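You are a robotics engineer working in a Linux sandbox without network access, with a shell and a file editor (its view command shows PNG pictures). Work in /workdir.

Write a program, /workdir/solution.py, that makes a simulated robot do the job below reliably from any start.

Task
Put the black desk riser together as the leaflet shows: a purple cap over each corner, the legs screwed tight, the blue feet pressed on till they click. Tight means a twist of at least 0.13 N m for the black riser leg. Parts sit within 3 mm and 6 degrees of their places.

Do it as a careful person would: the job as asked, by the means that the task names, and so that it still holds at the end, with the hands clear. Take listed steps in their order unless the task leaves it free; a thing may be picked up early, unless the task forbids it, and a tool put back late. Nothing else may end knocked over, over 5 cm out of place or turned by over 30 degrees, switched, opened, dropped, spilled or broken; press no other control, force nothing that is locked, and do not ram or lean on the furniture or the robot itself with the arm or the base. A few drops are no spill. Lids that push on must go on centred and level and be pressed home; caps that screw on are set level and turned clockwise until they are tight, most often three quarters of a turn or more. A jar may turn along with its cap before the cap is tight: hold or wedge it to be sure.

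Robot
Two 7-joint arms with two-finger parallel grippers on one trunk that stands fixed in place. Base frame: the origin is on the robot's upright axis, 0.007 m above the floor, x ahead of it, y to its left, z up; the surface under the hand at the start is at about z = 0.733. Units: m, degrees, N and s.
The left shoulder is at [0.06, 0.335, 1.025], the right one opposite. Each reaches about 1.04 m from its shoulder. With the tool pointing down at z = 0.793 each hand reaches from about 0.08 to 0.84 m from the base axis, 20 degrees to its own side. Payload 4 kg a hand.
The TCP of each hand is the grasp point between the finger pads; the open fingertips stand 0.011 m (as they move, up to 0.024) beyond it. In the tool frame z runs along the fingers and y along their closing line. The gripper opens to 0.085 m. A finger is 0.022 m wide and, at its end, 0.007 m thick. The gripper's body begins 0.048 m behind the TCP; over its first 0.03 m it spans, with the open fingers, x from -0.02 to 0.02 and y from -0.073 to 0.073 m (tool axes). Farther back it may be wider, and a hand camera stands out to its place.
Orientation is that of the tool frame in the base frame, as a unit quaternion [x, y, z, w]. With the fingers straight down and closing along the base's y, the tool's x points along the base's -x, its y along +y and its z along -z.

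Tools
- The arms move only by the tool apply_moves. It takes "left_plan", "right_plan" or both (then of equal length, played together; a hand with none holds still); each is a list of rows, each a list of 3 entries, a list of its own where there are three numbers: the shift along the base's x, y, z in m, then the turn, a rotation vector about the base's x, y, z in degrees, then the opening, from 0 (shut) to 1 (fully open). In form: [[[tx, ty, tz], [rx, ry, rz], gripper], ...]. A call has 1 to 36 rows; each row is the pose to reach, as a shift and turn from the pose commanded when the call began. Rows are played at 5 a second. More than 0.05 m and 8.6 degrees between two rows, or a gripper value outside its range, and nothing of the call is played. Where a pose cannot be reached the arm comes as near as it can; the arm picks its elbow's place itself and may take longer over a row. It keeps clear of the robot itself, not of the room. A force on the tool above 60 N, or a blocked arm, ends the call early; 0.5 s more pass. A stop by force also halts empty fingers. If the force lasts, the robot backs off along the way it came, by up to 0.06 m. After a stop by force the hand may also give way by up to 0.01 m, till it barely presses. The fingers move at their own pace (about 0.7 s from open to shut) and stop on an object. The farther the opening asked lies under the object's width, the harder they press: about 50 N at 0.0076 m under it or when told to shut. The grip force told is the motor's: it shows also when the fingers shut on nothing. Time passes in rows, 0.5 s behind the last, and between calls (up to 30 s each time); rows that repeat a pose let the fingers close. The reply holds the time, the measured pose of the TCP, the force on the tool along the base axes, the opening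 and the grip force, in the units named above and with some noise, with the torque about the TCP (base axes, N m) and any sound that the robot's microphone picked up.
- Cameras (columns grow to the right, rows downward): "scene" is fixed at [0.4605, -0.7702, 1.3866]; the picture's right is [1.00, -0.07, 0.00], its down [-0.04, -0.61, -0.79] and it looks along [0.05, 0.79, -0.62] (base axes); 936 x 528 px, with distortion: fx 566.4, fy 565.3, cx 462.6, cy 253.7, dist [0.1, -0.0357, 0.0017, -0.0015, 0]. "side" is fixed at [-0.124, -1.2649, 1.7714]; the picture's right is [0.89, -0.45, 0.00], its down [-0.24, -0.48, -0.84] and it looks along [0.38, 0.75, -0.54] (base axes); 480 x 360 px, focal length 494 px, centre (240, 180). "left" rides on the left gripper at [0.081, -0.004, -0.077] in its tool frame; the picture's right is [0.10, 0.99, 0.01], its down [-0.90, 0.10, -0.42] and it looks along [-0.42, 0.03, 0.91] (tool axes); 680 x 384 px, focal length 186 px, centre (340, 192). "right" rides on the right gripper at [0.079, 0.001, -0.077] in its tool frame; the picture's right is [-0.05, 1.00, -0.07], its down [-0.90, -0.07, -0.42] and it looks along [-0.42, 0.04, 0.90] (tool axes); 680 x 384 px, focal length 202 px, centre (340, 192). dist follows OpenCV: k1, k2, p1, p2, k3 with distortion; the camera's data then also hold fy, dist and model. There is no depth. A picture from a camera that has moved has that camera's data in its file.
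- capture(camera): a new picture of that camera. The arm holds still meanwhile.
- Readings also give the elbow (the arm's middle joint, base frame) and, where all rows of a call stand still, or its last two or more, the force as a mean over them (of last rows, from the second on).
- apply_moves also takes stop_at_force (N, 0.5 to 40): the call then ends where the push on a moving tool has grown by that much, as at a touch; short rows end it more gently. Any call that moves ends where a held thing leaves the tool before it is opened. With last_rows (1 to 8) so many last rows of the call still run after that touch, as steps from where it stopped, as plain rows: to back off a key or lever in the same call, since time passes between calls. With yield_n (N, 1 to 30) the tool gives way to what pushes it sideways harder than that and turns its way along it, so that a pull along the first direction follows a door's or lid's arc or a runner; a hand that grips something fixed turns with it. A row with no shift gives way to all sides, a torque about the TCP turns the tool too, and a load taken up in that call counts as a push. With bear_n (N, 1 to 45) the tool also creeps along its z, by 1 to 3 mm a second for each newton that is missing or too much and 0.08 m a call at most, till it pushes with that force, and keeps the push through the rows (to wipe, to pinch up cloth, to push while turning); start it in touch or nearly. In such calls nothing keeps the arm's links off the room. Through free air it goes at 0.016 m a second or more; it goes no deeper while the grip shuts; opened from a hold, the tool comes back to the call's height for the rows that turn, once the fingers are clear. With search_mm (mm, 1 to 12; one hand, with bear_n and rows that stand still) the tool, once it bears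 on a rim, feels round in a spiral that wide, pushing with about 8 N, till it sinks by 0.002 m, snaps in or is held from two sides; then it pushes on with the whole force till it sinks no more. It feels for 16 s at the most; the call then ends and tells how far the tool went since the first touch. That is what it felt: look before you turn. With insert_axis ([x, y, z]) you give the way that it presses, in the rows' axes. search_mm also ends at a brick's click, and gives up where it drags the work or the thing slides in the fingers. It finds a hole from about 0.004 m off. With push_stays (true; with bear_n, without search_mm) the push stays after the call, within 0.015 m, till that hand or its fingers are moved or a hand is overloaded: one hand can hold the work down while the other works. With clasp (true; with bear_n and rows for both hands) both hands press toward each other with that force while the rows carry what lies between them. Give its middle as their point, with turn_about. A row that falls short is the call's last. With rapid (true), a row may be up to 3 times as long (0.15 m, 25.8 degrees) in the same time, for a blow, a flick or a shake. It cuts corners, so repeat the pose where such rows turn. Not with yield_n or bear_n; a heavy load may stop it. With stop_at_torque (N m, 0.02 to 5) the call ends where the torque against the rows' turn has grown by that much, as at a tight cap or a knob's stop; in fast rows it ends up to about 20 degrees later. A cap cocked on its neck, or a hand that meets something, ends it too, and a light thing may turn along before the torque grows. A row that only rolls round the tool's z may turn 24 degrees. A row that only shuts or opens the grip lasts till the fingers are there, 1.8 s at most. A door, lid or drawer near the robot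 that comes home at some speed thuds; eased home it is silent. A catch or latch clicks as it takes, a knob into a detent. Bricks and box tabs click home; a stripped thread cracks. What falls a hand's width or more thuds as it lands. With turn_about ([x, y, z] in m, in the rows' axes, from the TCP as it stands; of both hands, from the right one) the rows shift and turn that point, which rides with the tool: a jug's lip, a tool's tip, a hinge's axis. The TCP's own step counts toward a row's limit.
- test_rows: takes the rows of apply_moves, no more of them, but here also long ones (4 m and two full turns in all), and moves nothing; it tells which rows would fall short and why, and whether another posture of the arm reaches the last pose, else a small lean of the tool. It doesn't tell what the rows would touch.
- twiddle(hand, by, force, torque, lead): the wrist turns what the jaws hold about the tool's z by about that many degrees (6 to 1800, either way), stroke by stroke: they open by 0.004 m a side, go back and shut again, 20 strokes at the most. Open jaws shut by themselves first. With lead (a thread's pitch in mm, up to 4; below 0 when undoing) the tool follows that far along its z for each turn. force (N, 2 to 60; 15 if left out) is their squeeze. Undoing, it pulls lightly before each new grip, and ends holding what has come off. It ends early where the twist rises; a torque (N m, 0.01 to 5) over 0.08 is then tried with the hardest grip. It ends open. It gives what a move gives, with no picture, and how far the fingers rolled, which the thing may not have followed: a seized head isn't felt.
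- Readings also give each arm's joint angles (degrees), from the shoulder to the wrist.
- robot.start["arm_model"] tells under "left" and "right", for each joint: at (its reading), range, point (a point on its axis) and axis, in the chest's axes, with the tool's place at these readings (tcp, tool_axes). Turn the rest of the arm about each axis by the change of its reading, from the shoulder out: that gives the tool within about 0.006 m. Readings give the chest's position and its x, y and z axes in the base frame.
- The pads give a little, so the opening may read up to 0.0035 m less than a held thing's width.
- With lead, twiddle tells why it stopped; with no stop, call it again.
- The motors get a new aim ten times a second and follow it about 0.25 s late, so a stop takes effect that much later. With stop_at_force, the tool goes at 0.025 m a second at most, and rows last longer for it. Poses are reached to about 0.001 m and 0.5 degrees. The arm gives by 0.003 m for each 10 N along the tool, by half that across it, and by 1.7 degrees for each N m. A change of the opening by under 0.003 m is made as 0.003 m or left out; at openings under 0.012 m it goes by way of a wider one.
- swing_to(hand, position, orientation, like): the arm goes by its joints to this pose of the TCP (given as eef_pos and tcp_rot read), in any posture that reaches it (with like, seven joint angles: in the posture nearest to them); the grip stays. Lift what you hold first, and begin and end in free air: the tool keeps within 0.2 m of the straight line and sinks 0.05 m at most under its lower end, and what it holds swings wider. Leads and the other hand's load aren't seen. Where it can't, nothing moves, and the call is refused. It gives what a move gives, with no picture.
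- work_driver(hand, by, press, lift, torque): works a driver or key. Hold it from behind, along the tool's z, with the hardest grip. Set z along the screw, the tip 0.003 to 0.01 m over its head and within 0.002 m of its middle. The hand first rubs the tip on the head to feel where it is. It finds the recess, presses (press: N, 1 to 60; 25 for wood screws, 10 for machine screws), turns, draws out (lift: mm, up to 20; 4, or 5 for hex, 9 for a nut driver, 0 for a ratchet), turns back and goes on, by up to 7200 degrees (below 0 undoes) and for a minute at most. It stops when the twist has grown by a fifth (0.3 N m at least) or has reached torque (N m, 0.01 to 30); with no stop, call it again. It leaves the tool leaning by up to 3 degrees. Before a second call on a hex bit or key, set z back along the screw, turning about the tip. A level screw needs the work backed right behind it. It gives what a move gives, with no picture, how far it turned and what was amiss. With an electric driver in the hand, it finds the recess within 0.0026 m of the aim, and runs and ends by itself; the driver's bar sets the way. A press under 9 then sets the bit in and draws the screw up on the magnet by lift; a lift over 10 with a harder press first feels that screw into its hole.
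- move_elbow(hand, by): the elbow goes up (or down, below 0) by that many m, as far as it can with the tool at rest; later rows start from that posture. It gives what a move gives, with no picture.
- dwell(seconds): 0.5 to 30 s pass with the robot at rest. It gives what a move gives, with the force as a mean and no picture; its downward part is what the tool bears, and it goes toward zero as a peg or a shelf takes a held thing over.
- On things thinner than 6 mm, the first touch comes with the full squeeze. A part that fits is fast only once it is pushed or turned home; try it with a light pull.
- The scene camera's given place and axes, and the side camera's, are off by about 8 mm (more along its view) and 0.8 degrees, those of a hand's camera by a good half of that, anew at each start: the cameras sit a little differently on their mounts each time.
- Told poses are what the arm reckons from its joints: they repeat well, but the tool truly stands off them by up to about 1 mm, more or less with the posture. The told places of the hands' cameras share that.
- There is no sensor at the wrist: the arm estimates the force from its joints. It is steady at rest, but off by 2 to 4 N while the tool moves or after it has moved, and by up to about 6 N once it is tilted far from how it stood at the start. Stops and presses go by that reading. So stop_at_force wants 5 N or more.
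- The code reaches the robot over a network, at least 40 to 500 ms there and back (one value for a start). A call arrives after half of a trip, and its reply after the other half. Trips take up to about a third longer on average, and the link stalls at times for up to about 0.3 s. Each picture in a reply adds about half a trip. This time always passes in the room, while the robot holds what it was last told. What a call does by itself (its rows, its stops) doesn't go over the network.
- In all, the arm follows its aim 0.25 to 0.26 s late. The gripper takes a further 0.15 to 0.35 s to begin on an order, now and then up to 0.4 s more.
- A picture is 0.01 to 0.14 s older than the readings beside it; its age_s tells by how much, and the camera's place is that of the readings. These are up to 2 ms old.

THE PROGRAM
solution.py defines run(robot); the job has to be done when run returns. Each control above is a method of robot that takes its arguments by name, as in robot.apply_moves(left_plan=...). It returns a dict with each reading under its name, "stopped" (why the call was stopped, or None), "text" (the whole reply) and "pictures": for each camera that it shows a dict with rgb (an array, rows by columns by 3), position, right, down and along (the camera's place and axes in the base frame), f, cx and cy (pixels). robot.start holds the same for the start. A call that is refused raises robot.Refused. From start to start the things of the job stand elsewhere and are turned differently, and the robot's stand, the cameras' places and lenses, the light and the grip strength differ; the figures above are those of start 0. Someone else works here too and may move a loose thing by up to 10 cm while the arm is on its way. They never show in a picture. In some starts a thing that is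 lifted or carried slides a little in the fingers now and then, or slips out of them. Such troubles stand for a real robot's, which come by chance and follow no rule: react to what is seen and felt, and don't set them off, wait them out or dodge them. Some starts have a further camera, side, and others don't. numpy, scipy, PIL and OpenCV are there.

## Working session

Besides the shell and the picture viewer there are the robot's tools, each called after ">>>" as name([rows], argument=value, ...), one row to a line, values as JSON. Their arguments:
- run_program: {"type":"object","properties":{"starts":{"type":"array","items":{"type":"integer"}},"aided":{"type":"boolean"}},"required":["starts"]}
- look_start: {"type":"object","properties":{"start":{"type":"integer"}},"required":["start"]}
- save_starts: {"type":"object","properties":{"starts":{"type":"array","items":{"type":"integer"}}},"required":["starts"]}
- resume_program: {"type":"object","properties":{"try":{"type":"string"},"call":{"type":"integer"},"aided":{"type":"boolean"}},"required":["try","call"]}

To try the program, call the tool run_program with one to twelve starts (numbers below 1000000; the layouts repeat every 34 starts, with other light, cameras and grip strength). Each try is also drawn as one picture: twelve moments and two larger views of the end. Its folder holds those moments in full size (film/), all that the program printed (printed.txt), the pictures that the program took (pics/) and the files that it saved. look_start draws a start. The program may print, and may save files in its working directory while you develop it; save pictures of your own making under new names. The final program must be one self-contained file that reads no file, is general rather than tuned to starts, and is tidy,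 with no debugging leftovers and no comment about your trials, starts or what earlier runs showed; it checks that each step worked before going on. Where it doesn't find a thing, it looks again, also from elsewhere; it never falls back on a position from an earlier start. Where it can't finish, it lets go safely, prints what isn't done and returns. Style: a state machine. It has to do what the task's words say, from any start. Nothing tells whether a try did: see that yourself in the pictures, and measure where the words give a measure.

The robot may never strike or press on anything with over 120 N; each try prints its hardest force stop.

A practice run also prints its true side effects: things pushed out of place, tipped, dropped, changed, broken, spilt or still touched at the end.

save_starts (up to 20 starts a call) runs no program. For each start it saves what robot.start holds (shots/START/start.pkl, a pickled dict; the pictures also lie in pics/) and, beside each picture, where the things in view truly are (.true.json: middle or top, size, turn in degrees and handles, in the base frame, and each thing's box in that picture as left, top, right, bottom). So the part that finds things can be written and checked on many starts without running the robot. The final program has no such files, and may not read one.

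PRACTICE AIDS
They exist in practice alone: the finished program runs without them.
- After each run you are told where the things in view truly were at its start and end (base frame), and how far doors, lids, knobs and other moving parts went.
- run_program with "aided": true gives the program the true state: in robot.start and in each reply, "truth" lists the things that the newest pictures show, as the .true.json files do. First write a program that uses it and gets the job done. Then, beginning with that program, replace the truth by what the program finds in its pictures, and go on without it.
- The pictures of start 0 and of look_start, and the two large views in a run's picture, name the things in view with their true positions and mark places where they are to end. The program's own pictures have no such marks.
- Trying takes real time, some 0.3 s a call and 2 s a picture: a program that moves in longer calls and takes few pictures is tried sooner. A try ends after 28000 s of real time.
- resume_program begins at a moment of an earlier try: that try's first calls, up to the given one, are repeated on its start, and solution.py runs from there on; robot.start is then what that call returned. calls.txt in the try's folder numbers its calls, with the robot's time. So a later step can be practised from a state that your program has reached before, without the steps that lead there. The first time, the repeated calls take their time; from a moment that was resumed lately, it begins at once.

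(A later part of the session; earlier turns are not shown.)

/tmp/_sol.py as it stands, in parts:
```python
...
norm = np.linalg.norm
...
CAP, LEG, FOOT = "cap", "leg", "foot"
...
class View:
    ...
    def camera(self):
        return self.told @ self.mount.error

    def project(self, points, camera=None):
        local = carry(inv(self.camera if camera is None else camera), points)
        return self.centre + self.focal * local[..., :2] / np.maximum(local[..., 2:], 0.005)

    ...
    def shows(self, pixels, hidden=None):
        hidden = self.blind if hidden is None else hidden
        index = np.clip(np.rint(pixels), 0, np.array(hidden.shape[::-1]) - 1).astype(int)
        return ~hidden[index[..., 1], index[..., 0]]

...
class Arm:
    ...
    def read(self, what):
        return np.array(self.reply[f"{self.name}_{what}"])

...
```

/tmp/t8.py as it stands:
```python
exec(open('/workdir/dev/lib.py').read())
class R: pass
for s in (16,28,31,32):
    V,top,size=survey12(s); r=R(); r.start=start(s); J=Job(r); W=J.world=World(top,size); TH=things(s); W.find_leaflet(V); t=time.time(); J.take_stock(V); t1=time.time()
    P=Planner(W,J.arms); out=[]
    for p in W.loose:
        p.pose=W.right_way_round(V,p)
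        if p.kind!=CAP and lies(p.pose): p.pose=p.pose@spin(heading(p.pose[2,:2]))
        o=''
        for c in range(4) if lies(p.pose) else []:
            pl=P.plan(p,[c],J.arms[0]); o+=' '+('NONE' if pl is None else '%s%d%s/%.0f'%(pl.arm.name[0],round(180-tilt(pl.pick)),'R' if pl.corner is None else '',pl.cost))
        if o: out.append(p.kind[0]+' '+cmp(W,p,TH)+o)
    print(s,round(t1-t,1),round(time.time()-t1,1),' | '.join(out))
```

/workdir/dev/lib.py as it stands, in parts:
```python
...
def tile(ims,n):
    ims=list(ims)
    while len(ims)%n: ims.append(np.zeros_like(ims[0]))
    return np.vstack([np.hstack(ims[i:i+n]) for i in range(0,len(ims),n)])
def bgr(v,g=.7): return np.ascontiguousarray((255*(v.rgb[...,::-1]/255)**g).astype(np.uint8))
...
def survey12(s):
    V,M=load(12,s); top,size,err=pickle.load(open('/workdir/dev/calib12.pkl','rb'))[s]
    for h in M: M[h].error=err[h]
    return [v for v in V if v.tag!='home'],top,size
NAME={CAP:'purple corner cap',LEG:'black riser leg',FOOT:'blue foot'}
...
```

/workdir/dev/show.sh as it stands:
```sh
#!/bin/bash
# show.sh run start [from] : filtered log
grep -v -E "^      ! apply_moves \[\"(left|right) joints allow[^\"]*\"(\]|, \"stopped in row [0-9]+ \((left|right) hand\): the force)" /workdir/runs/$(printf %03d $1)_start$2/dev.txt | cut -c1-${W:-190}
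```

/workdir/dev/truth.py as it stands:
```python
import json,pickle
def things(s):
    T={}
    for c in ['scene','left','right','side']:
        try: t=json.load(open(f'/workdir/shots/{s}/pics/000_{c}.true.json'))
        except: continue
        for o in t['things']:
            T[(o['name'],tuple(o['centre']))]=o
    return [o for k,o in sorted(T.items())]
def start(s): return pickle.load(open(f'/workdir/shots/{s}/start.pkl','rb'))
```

```bash
cd /workdir; dev/show.sh 16 12 | grep -n -E "stroke|screw|TROUBLE" | head -60; echo; dev/show.sh 16 0 | grep -E "stroke|screw" | head -40
```

```text
135:screw leg call 202 t 374 real 351
136:    stroke left lean 1 n 15 sq 2.0 grip 14 push 23.1 idle 1.2 lag 17.3 off [-0.1 -0.7] T 0.03 F[-6.5  1.4] ([(0.748, -133.0, 0)], [([0.698, 0.153], -78.0)])
137:    stroke left lean 0 n 15 sq 3.2 grip 31 push 25.8 idle -0.2 lag 19.4 off [ 0.2 -0.7] T -0.03 F[-7.8  2.6] ([(0.748, 3.0, 0)], [([0.698, 0.152], -78.0)])
138:    stroke left lean 0 n 15 sq 3.2 grip 29 push 25.5 idle 1.2 lag 19.8 off [-0.5 -1.7] T 0.13 F[-8.6  1.8] ([(0.747, 139.0, 0)], [([0.699, 0.153], -78.0)])
139:    stroke left lean 0 n 15 sq 3.2 grip 31 push 24.0 idle 2.5 lag 19.8 off [ 0.3 -0.4] T -0.11 F[-7.2  2. ] ([(0.746, -85.0, 0)], [([0.698, 0.152], -79.0)])
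140:    stroke left lean 0 n 15 sq 3.2 grip 32 push 26.7 idle 0.7 lag 19.9 off [-0.4 -1.5] T 0.03 F[-8.8  1.5] ([(0.746, 51.0, 0)], [([0.699, 0.153], -78.0)])
141:    stroke left lean 0 n 15 sq 3.2 grip 30 push 25.5 idle 0.9 lag 19.4 off [-0.  -0.5] T -0.12 F[-8.9  2.8] ([(0.745, -173.0, 0)], [([0.699, 0.153], -78.0)])
142:    stroke left lean 0 n 15 sq 3.2 grip 30 push 23.7 idle 2.0 lag 19.3 off [-0.4 -1.1] T 0.07 F[-8.2  2.8] ([(0.745, -37.0, 0)], [([0.699, 0.153], -78.0)])
143:    stroke left lean 0 n 15 sq 3.2 grip 30 push 18.7 idle 0.2 lag 14.0 off [-0.9 -0.9] T 0.52 F[-6.3  1.8] ([(0.744, -93.0, 0)], [([0.7, 0.153], -79.0)])
144:    stroke left lean 0 n 15 sq 3.2 grip 29 push 16.5 idle 0.4 lag 13.2 off [-0.9 -0.5] T 0.61 F[-6.7  2.9] ([(0.744, -95.0, 0)], [([0.7, 0.153], -79.0)])
145:    stroke left lean 0 n 15 sq 3.2 grip 31 push 19.1 idle 1.9 lag 14.3 off [-3.1 -2.5] T 0.54 F[-10.2  -0.5] ([(0.744, -97.0, 0)], [([0.704, 0.155], -79.0)])
147:    stroke left lean 0 n 15 sq 3.2 grip 0 push 0.0 idle 2.6 lag 0.0 off [0. 0.] T 0.07 F[-0.3 -0.4] ([(0.744, -115.0, 0)], [([0.729, 0.111], -97.0)])
148:    stroke left lean 0 n 15 sq 3.2 grip 0 push 0.9 idle 1.8 lag 1.3 off [1.3 1.2] T 0.01 F[1.1 0.2] ([], [([0.741, 0.1], -92.0)])
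149:    stroke left lean 0 n 15 sq 3.2 grip 0 push 0.3 idle 1.7 lag 0.7 off [0.1 0.3] T 0.11 F[ 0.8 -2.6] ([], [([0.741, 0.1], -92.0)])
152:   TROUBLE Trouble('the top is not where it was')
179:screw leg call 324 t 640 real 712
180:    stroke right lean 31 n 11 sq 2.0 grip 21 push 19.5 idle -0.4 lag 19.9 off [1.6 0.7] T 0.43 F[-7.9 -5.5] ([(0.749, 73.0, 0)], [([0.742, 0.099], -91.0)])
181:    stroke right lean 31 n 11 sq 3.2 grip 29 push 19.3 idle -1.0 lag 20.0 off [1.3 0.9] T 0.25 F[-7.1 -4.6] ([(0.748, -7.0, 0)], [([0.742, 0.1], -91.0)])
182:    stroke right lean 31 n 11 sq 5.1 grip 53 push 21.3 idle -1.4 lag 20.4 off [0.4 0.8] T 0.35 F[-6.8 -4.7] ([(0.748, -87.0, 0)], [([0.742, 0.1], -91.0)])
183:    stroke right lean 30 n 11 sq 8.2 grip 64 push 23.3 idle -1.0 lag 20.9 off [0.5 0.8] T 0.27 F[-9.5 -4.8] ([(0.748, -166.0, 0)], [([0.743, 0.099], -91.0)])
184:    stroke right lean 30 n 11 sq 12.0 grip 88 push 18.8 idle -0.2 lag 19.9 off [0.3 0.9] T 0.51 F[-8.4 -4.8] ([(0.748, 113.0, 0)], [([0.743, 0.1], -91.0)])
185:    stroke right lean 31 n 11 sq 12.0 grip 82 push 22.2 idle -1.5 lag 20.2 off [1.4 1.2] T 0.27 F[-8.3 -4.5] ([(0.747, 34.0, 0)], [([0.743, 0.1], -91.0)])
186:    stroke right lean 30 n 11 sq 12.0 grip 84 push 22.0 idle -1.0 lag 20.5 off [0.2 1.4] T 0.38 F[-8.4 -4.6] ([(0.747, -46.0, 0)], [([0.743, 0.1], -91.0)])
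187:    stroke right lean 30 n 11 sq 12.0 grip 88 push 23.3 idle -0.7 lag 20.2 off [0.4 1.2] T 0.52 F[-9.3 -6.7] ([(0.747, -126.0, 0)], [([0.743, 0.1], -91.0)])
188:    stroke right lean 30 n 11 sq 12.0 grip 87 push 21.3 idle -0.7 lag 20.3 off [0.4 1.4] T 0.33 F[-8.2 -5.1] ([(0.747, 153.0, 0)], [([0.743, 0.1], -91.0)])
189:    stroke right lean 31 n 11 sq 12.0 grip 88 push 22.2 idle -1.2 lag 20.3 off [0.5 1.2] T 0.37 F[-8.1 -4.8] ([(0.747, 74.0, 0)], [([0.743, 0.1], -91.0)])
190:    stroke right lean 30 n 11 sq 12.0 grip 87 push 23.1 idle -1.1 lag 20.0 off [0.4 1. ] T 0.33 F[-8.6 -5.7] ([(0.746, -6.0, 0)], [([0.743, 0.1], -91.0)])
191:    stroke right lean 30 n 11 sq 12.0 grip 88 push 22.1 idle -1.4 lag 20.2 off [0.4 1.1] T 0.28 F[-9.9 -5.3] ([(0.746, -86.0, 0)], [([0.743, 0.1], -91.0)])
192:    stroke right lean 30 n 11 sq 12.0 grip 87 push 21.8 idle -1.1 lag 20.2 off [-0.   1.4] T 0.40 F[-8.8 -5.2] ([(0.746, -166.0, 0)], [([0.743, 0.1], -91.0)])
193:    stroke right lean 30 n 11 sq 12.0 grip 88 push 22.3 idle -0.6 lag 20.4 off [-0.2  1.3] T 0.50 F[-8.4 -5.3] ([(0.746, 114.0, 0)], [([0.743, 0.1], -91.0)])
194:    stroke right lean 31 n 11 sq 12.0 grip 80 push 22.0 idle -0.6 lag 20.1 off [1.3 1.2] T 0.37 F[-7.1 -6.3] ([(0.746, 35.0, 0)], [([0.743, 0.1], -91.0)])
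195:    stroke right lean 30 n 11 sq 12.0 grip 86 push 22.6 idle -1.1 lag 20.4 off [0.4 1.3] T 0.19 F[-9.1 -5.6] ([(0.745, -46.0, 0)], [([0.743, 0.1], -91.0)])
196:    stroke right lean 31 n 11 sq 12.0 grip 88 push 21.5 idle -0.3 lag 20.8 off [0.6 0.6] T 0.37 F[-7.5 -5.9] ([(0.745, -125.0, 0)], [([0.743, 0.1], -91.0)])
197:    stroke right lean 30 n 11 sq 12.0 grip 88 push 21.5 idle 0.0 lag 20.5 off [0.2 0.5] T 0.38 F[-9.5 -6.4] ([(0.745, 155.0, 0)], [([0.743, 0.1], -91.0)])
198:    stroke right lean 30 n 11 sq 12.0 grip 88 push 21.7 idle -1.3 lag 20.1 off [0.6 0.9] T 0.19 F[-8.  -4.5] ([(0.745, 75.0, 0)], [([0.743, 0.1], -91.0)])
199:    stroke right lean 30 n 11 sq 12.0 grip 88 push 22.4 idle -0.5 lag 20.6 off [0.3 0.9] T 0.26 F[-8.7 -3.9] ([(0.744, -5.0, 0)], [([0.744, 0.099], -91.0)])
200:    stroke right lean 31 n 11 sq 12.0 grip 88 push 18.9 idle -0.1 lag 20.6 off [5.1 4.6] T 1.45 F[ 0.1 -3.4] ([(0.744, -76.0, 0)], [([0.793, 0.119], -114.0)])
201:    stroke right lean 31 n 11 sq 12.0 grip 82 push 20.5 idle -0.8 lag 20.0 off [5.5 1.8] T 0.98 F[-2.9 -2.9] ([(0.744, -112.0, 0)], [([0.877, 0.1], -149.0)])
202:    stroke right lean 31 n 11 sq 12.0 grip 88 push 21.6 idle -1.8 lag 20.4 off [4.6 2.3] T 1.24 F[-2.9 -4.8] ([(0.744, -135.0, 0)], [([0.912, 0.072], -169.0)])
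203:    stroke right lean 31 n 11 sq 12.0 grip 88 push 16.7 idle 2.7 lag 19.7 off [4.6 0.2] T 1.44 F[-3.1 -5.5] ([(0.744, -153.0, 0)], [([0.927, 0.048], 179.0)])
204:    stroke right lean 31 n 11 sq 12.0 grip 88 push 16.1 idle 1.7 lag 20.2 off [ 6.6 -1.2] T 1.00 F[ 0.8 -3.5] ([(0.744, -156.0, 0)], [([0.924, 0.046], 177.0)])
205:    stroke right lean 31 n 11 sq 12.0 grip 78 push 22.7 idle -1.5 lag 22.3 off [ 6.4 -1.7] T 0.96 F[ 0.4 -4.8] ([(0.744, -158.0, 0)], [([0.925, 0.045], 176.0)])
206:    stroke right lean 31 n 11 sq 12.0 grip 88 push 19.4 idle -0.2 lag 21.9 off [ 6.3 -2.1] T 0.89 F[-0.7 -5.1] ([(0.744, -159.0, 0)], [([0.924, 0.044], 176.0)])
207:    stroke right lean 31 n 11 sq 12.0 grip 77 push 20.4 idle -0.8 lag 21.8 off [ 5.7 -2.2] T 0.83 F[-2.4 -5.9] ([(0.744, -161.0, 0)], [([0.925, 0.043], 175.0)])
208:    stroke right lean 31 n 11 sq 12.0 grip 88 push 22.7 idle -0.9 lag 21.6 off [ 6.  -3.1] T 0.90 F[-4.2 -7. ] ([(0.744, -162.0, 0)], [([0.925, 0.043], 175.0)])
209:    stroke right lean 31 n 11 sq 12.0 grip 77 push 21.7 idle -0.7 lag 21.5 off [ 5.2 -3.1] T 1.04 F[-4.7 -6.6] ([(0.744, -163.0, 0)], [([0.925, 0.042], 175.0)])
210:    stroke right lean 31 n 11 sq 12.0 grip 74 push 19.7 idle 1.2 lag 21.7 off [ 5.8 -4.4] T 0.87 F[-5.2 -7.7] ([(0.744, -164.0, 0)], [([0.924, 0.042], 175.0)])
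211:    stroke right lean 31 n 11 sq 12.0 grip 88 push 20.8 idle -1.0 lag 21.6 off [ 5.3 -2.5] T 1.12 F[-3.1 -6.8] ([(0.744, -166.0, 0)], [([0.924, 0.041], 174.0)])
212:    stroke right lean 31 n 11 sq 12.0 grip 83 push 20.9 idle -0.8 lag 21.7 off [ 5.1 -2.3] T 1.23 F[-3.6 -7.8] ([(0.744, -168.0, 0)], [([0.924, 0.039], 173.0)])
213:    stroke right lean 31 n 11 sq 12.0 grip 84 push 21.0 idle -0.6 lag 21.6 off [ 6.4 -4.9] T 0.94 F[-2.7 -8. ] ([(0.744, -169.0, 0)], [([0.922, 0.039], 173.0)])
214:    stroke right lean 31 n 11 sq 12.0 grip 69 push 20.0 idle 0.4 lag 21.6 off [ 6.1 -5.6] T 0.88 F[-4.6 -7.6] ([(0.744, -174.0, 0)], [([0.923, 0.029], 168.0)])
216:    stroke right lean 31 n 11 sq 12.0 grip 0 push 0.5 idle -0.5 lag 0.0 off [0. 0.] T 0.22 F[-1.6 -0.4] ([(0.744, -169.0, 0)], [([0.92, 0.024], 174.0)])
218:    stroke right lean 31 n 11 sq 12.0 grip 0 push 0.7 idle 0.5 lag 0.0 off [0. 0.] T 0.11 F[-1.5 -0.1] ([(0.744, -168.0, 0)], [([0.922, 0.024], 175.0)])
220:    stroke right lean 31 n 11 sq 12.0 grip 0 push 1.9 idle -1.1 lag 0.0 off [0. 0.] T 0.28 F[-2.1 -0.5] ([(0.744, -169.0, 0)], [([0.909, 0.025], 173.0)])
221:   TROUBLE Trouble('the leg is not between the fingers')
225:   TROUBLE Trouble('no hand can turn the leg')
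229:   TROUBLE Trouble('no hand can turn the leg')
233:   TROUBLE Trouble('no hand can turn the leg')
237:   TROUBLE Trouble('no hand can turn the leg')
241:   TROUBLE Trouble('no hand can turn the leg')

screw leg call 206 t 353 real 329
    stroke right lean 0 n 15 sq 2.0 grip 18 push 12.8 idle 0.3 lag 7.6 off [ 0.4 -0.9] T 0.08 F[-1.5 -0.8] ([(0.752, 114.0, 0)], [([0.522, -0.029], -90.0)])
    stroke right lean 1 n 15 sq 3.2 grip 20 push 11.9 idle 1.9 lag 7.0 off [ 0.2 -0.6] T 0.03 F[-1.  -1.3] ([(0.751, -102.0, 0)], [([0.522, -0.028], -90.0)])
    stroke right lean 0 n 15 sq 5.1 grip 30 push 18.2 idle -0.5 lag 10.0 off [ 0.3 -0.1] T 0.10 F[-3.1 -1. ] ([(0.751, 42.0, 0)], [([0.522, -0.028], -90.0)])
    stroke right lean 1 n 15 sq 8.2 grip 49 push 26.5 idle -0.3 lag 16.5 off [1.6 1.3] T 0.04 F[-2.7 -0.1] ([(0.75, -179.0, 0)], [([0.522, -0.029], -90.0)])
    stroke right lean 1 n 15 sq 8.2 grip 50 push 30.5 idle -0.2 lag 18.2 off [1.1 1.2] T -0.04 F[-8.4  0.6] ([(0.749, -45.0, 0)], [([0.522, -0.029], -90.0)])
    stroke right lean 0 n 15 sq 8.2 grip 50 push 18.9 idle 1.6 lag 12.3 off [ 0.6 -0.3] T 0.24 F[-3.5 -1.6] ([(0.749, 130.0, 0)], [([0.522, -0.029], -90.0)])
    stroke right lean 0 n 15 sq 8.2 grip 50 push 12.4 idle 0.1 lag 6.9 off [-0.1 -0. ] T 0.26 F[-2.9 -1.6] ([(0.749, 128.0, 0)], [([0.522, -0.028], -90.0)])
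screw leg call 286 t 502 real 524
    stroke left lean 0 n 15 sq 2.0 grip 18 push 13.2 idle -0.3 lag 5.7 off [-0.5 -0.7] T 0.11 F[-5.3  0.9] ([(0.752, 155.0, 0)], [([0.523, -0.028], -91.0)])
    stroke left lean 0 n 15 sq 3.2 grip 19 push 12.8 idle 0.3 lag 6.0 off [0.5 0.4] T -0.03 F[-2.6  1.3] ([(0.751, -61.0, 0)], [([0.522, -0.028], -90.0)])
    stroke left lean 0 n 15 sq 5.1 grip 29 push 17.4 idle -0.5 lag 8.5 off [0.2 0. ] T 0.09 F[-5.5  4.6] ([(0.751, 83.0, 0)], [([0.522, -0.028], -90.0)])
    stroke left lean 0 n 15 sq 8.2 grip 50 push 34.0 idle -0.1 lag 16.0 off [0.9 0. ] T -0.07 F[-4.2  7. ] ([(0.75, -136.0, 0)], [([0.522, -0.028], -90.0)])
    stroke left lean 1 n 15 sq 8.2 grip 50 push 29.7 idle -0.9 lag 14.7 off [-0.4 -0.7] T -0.08 F[-8.8  3.8] ([(0.749, -3.0, 0)], [([0.522, -0.028], -90.0)])
    stroke left lean 0 n 15 sq 8.2 grip 50 push 23.1 idle -0.7 lag 9.5 off [0.6 0.4] T 0.16 F[-4.6  4.4] ([(0.749, 174.0, 0)], [([0.522, -0.028], -90.0)])
    stroke left lean 0 n 15 sq 8.2 grip 50 push 9.7 idle 1.8 lag 6.3 off [0.4 0. ] T 0.14 F[-4.3  1.8] ([(0.749, 167.0, 0)], [([0.523, -0.028], -91.0)])
    stroke left lean 0 n 15 sq 8.2 grip 50 push 12.8 idle -0.1 lag 6.3 off [0.2 0. ] T 0.21 F[-4.2  2.1] ([(0.749, 167.0, 0)], [([0.523, -0.028], -91.0)])
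screw leg call 372 t 667 real 762
    stroke left lean 0 n 15 sq 2.0 grip 20 push 10.1 idle 2.2 lag 7.1 off [-0.5 -0.3] T -0.06 F[-4.4  2.6] ([(0.752, 109.0, 0)], [([0.523, -0.029], -90.0)])
    stroke left lean 0 n 15 sq 3.2 grip 20 push 11.3 idle 1.4 lag 8.0 off [-1.1 -0.2] T -0.09 F[-3.8  2.7] ([(0.751, -118.0, 0)], [([0.523, -0.029], -90.0)])
    stroke left lean 0 n 15 sq 5.1 grip 31 push 19.7 idle -0.8 lag 12.5 off [ 0.5 -1.1] T 0.06 F[-1.9  2.8] ([(0.751, 25.0, 0)], [([0.523, -0.029], -90.0)])
    stroke left lean 1 n 15 sq 8.2 grip 50 push 27.9 idle 0.1 lag 18.6 off [-0.2 -1.1] T -0.02 F[-5.8  5.7] ([(0.75, 161.0, 0)], [([0.523, -0.03], -90.0)])
    stroke left lean 1 n 15 sq 8.2 grip 50 push 26.8 idle -0.3 lag 19.6 off [-0.9 -1. ] T -0.08 F[-4.2  6.4] ([(0.749, -63.0, 0)], [([0.523, -0.03], -90.0)])
    stroke left lean 0 n 15 sq 8.2 grip 50 push 17.1 idle -0.3 lag 10.9 off [-0.5 -0.9] T 0.30 F[-5.2  2.5] ([(0.749, 133.0, 0)], [([0.523, -0.029], -91.0)])
    stroke left lean 0 n 15 sq 8.2 grip 50 push 13.2 idle -1.2 lag 7.8 off [-0.  -0.1] T 0.08 F[-5.4  2. ] ([(0.749, 128.0, 0)], [([0.523, -0.029], -90.0)])
screw leg call 453 t 827 real 985
    stroke left lean 0 n 15 sq 2.0 grip 19 push 11.2 idle -0.5 lag 7.0 off [-0.5 -0.9] T 0.06 F[-4.3  1.3] ([(0.752, -107.0, 0)], [([0.523, -0.029], -90.0)])
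    stroke left lean 0 n 15 sq 3.2 grip 20 push 14.1 idle -1.0 lag 7.8 off [-0.3 -0.7] T -0.09 F[-3.5 -0.2] ([(0.751, 37.0, 0)], [([0.523, -0.029], -90.0)])
    stroke left lean 0 n 15 sq 5.1 grip 30 push 17.7 idle 0.1 lag 10.7 off [ 0.2 -0.6] T 0.00 F[-5.1  1.1] ([(0.751, -180.0, 0)], [([0.523, -0.029], -90.0)])
    stroke left lean 1 n 15 sq 8.2 grip 50 push 25.3 idle 0.7 lag 18.1 off [0.6 0. ] T 0.05 F[-5.4  5.4] ([(0.75, -43.0, 0)], [([0.523, -0.029], -90.0)])
    stroke left lean 1 n 15 sq 8.2 grip 49 push 28.3 idle 1.5 lag 18.8 off [ 0.5 -0.4] T 0.01 F[-6.6  2.2] ([(0.749, 93.0, 0)], [([0.523, -0.029], -90.0)])
    stroke left lean 1 n 15 sq 8.2 grip 50 push 17.3 idle 0.1 lag 11.0 off [ 0.8 -0.6] T 0.01 F[-3.9  0.4] ([(0.749, -75.0, 0)], [([0.524, -0.028], -90.0)])
    stroke left lean 0 n 15 sq 8.2 grip 50 push 12.0 idle -0.1 lag 8.1 off [2.4 1.5] T 0.04 F[-2.8  1.8] ([(0.749, -78.0, 0)], [([0.523, -0.028], -90.0)])
```

```bash
cd /workdir
cat > /tmp/f1.py <<'E'
exec(open('/workdir/dev/lib.py').read())
ims=[]
for s in (16,28,31,32):
    V,top,size=survey12(s); TH=things(s)
    for o in TH:
        if o['name']==NAME[FOOT] and o.get('tilt',0)>40:
            print(s,o)
            c=np.array(o['centre'])
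            vs=sorted([v for v in V if v.shows(v.project(c[None]))[0]],key=lambda v:norm(v.camera[:3,3]-c))[:2]
            for v in vs:
                p=v.project(c[None])[0]; z=3
                A=np.array([[z,0,200-z*p[0]],[0,z,200-z*p[1]]]); im=cv2.warpAffine(bgr(v),A,(400,400),flags=cv2.INTER_CUBIC); cv2.putText(im,str(s),(5,20),0,.7,(0,0,255),2); ims.append(im)
cv2.imwrite('/tmp/a.png',tile(ims,4))
E
python3 /tmp/f1.py; python3 /tmp/t8.py
```

```text
16 {'name': 'blue foot', 'centre': [0.287, 0.369, 0.759], 'size': [0.026, 0.026, 0.024], 'yaw': 94.0, 'tilt': 88, 'foot_top_z': [0.746, 0.773], 'box': [167, 185, 176, 193]}
28 {'name': 'blue foot', 'centre': [0.813, -0.135, 0.755], 'size': [0.027, 0.027, 0.025], 'yaw': 101.0, 'tilt': 90, 'foot_top_z': [0.737, 0.773], 'box': [325, 227, 331, 238]}
31 {'name': 'blue foot', 'centre': [0.612, 0.542, 0.745], 'size': [0.025, 0.025, 0.024], 'yaw': 116.0, 'tilt': 90, 'foot_top_z': [0.73, 0.759], 'box': [380, 140, 391, 150]}
32 {'name': 'blue foot', 'centre': [0.742, -0.373, 0.746], 'size': [0.025, 0.025, 0.024], 'yaw': -92.0, 'tilt': 88, 'foot_top_z': [0.728, 0.764], 'box': [206, 86, 215, 94]}
16 5.0 4.5 f q0.96 e1.0 t90/88 r60/4 r60/4 r60/4 r60/4
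28 4.5 0.3 f q0.93 e2.1 t90/90 NONE NONE NONE NONE
31 4.2 4.3 f q0.86 e1.4 t90/90 l90R/17 l90R/17 l90R/18 l90R/17
32 4.6 0.3 f q0.81 e1.7 t90/88 NONE NONE NONE NONE
```

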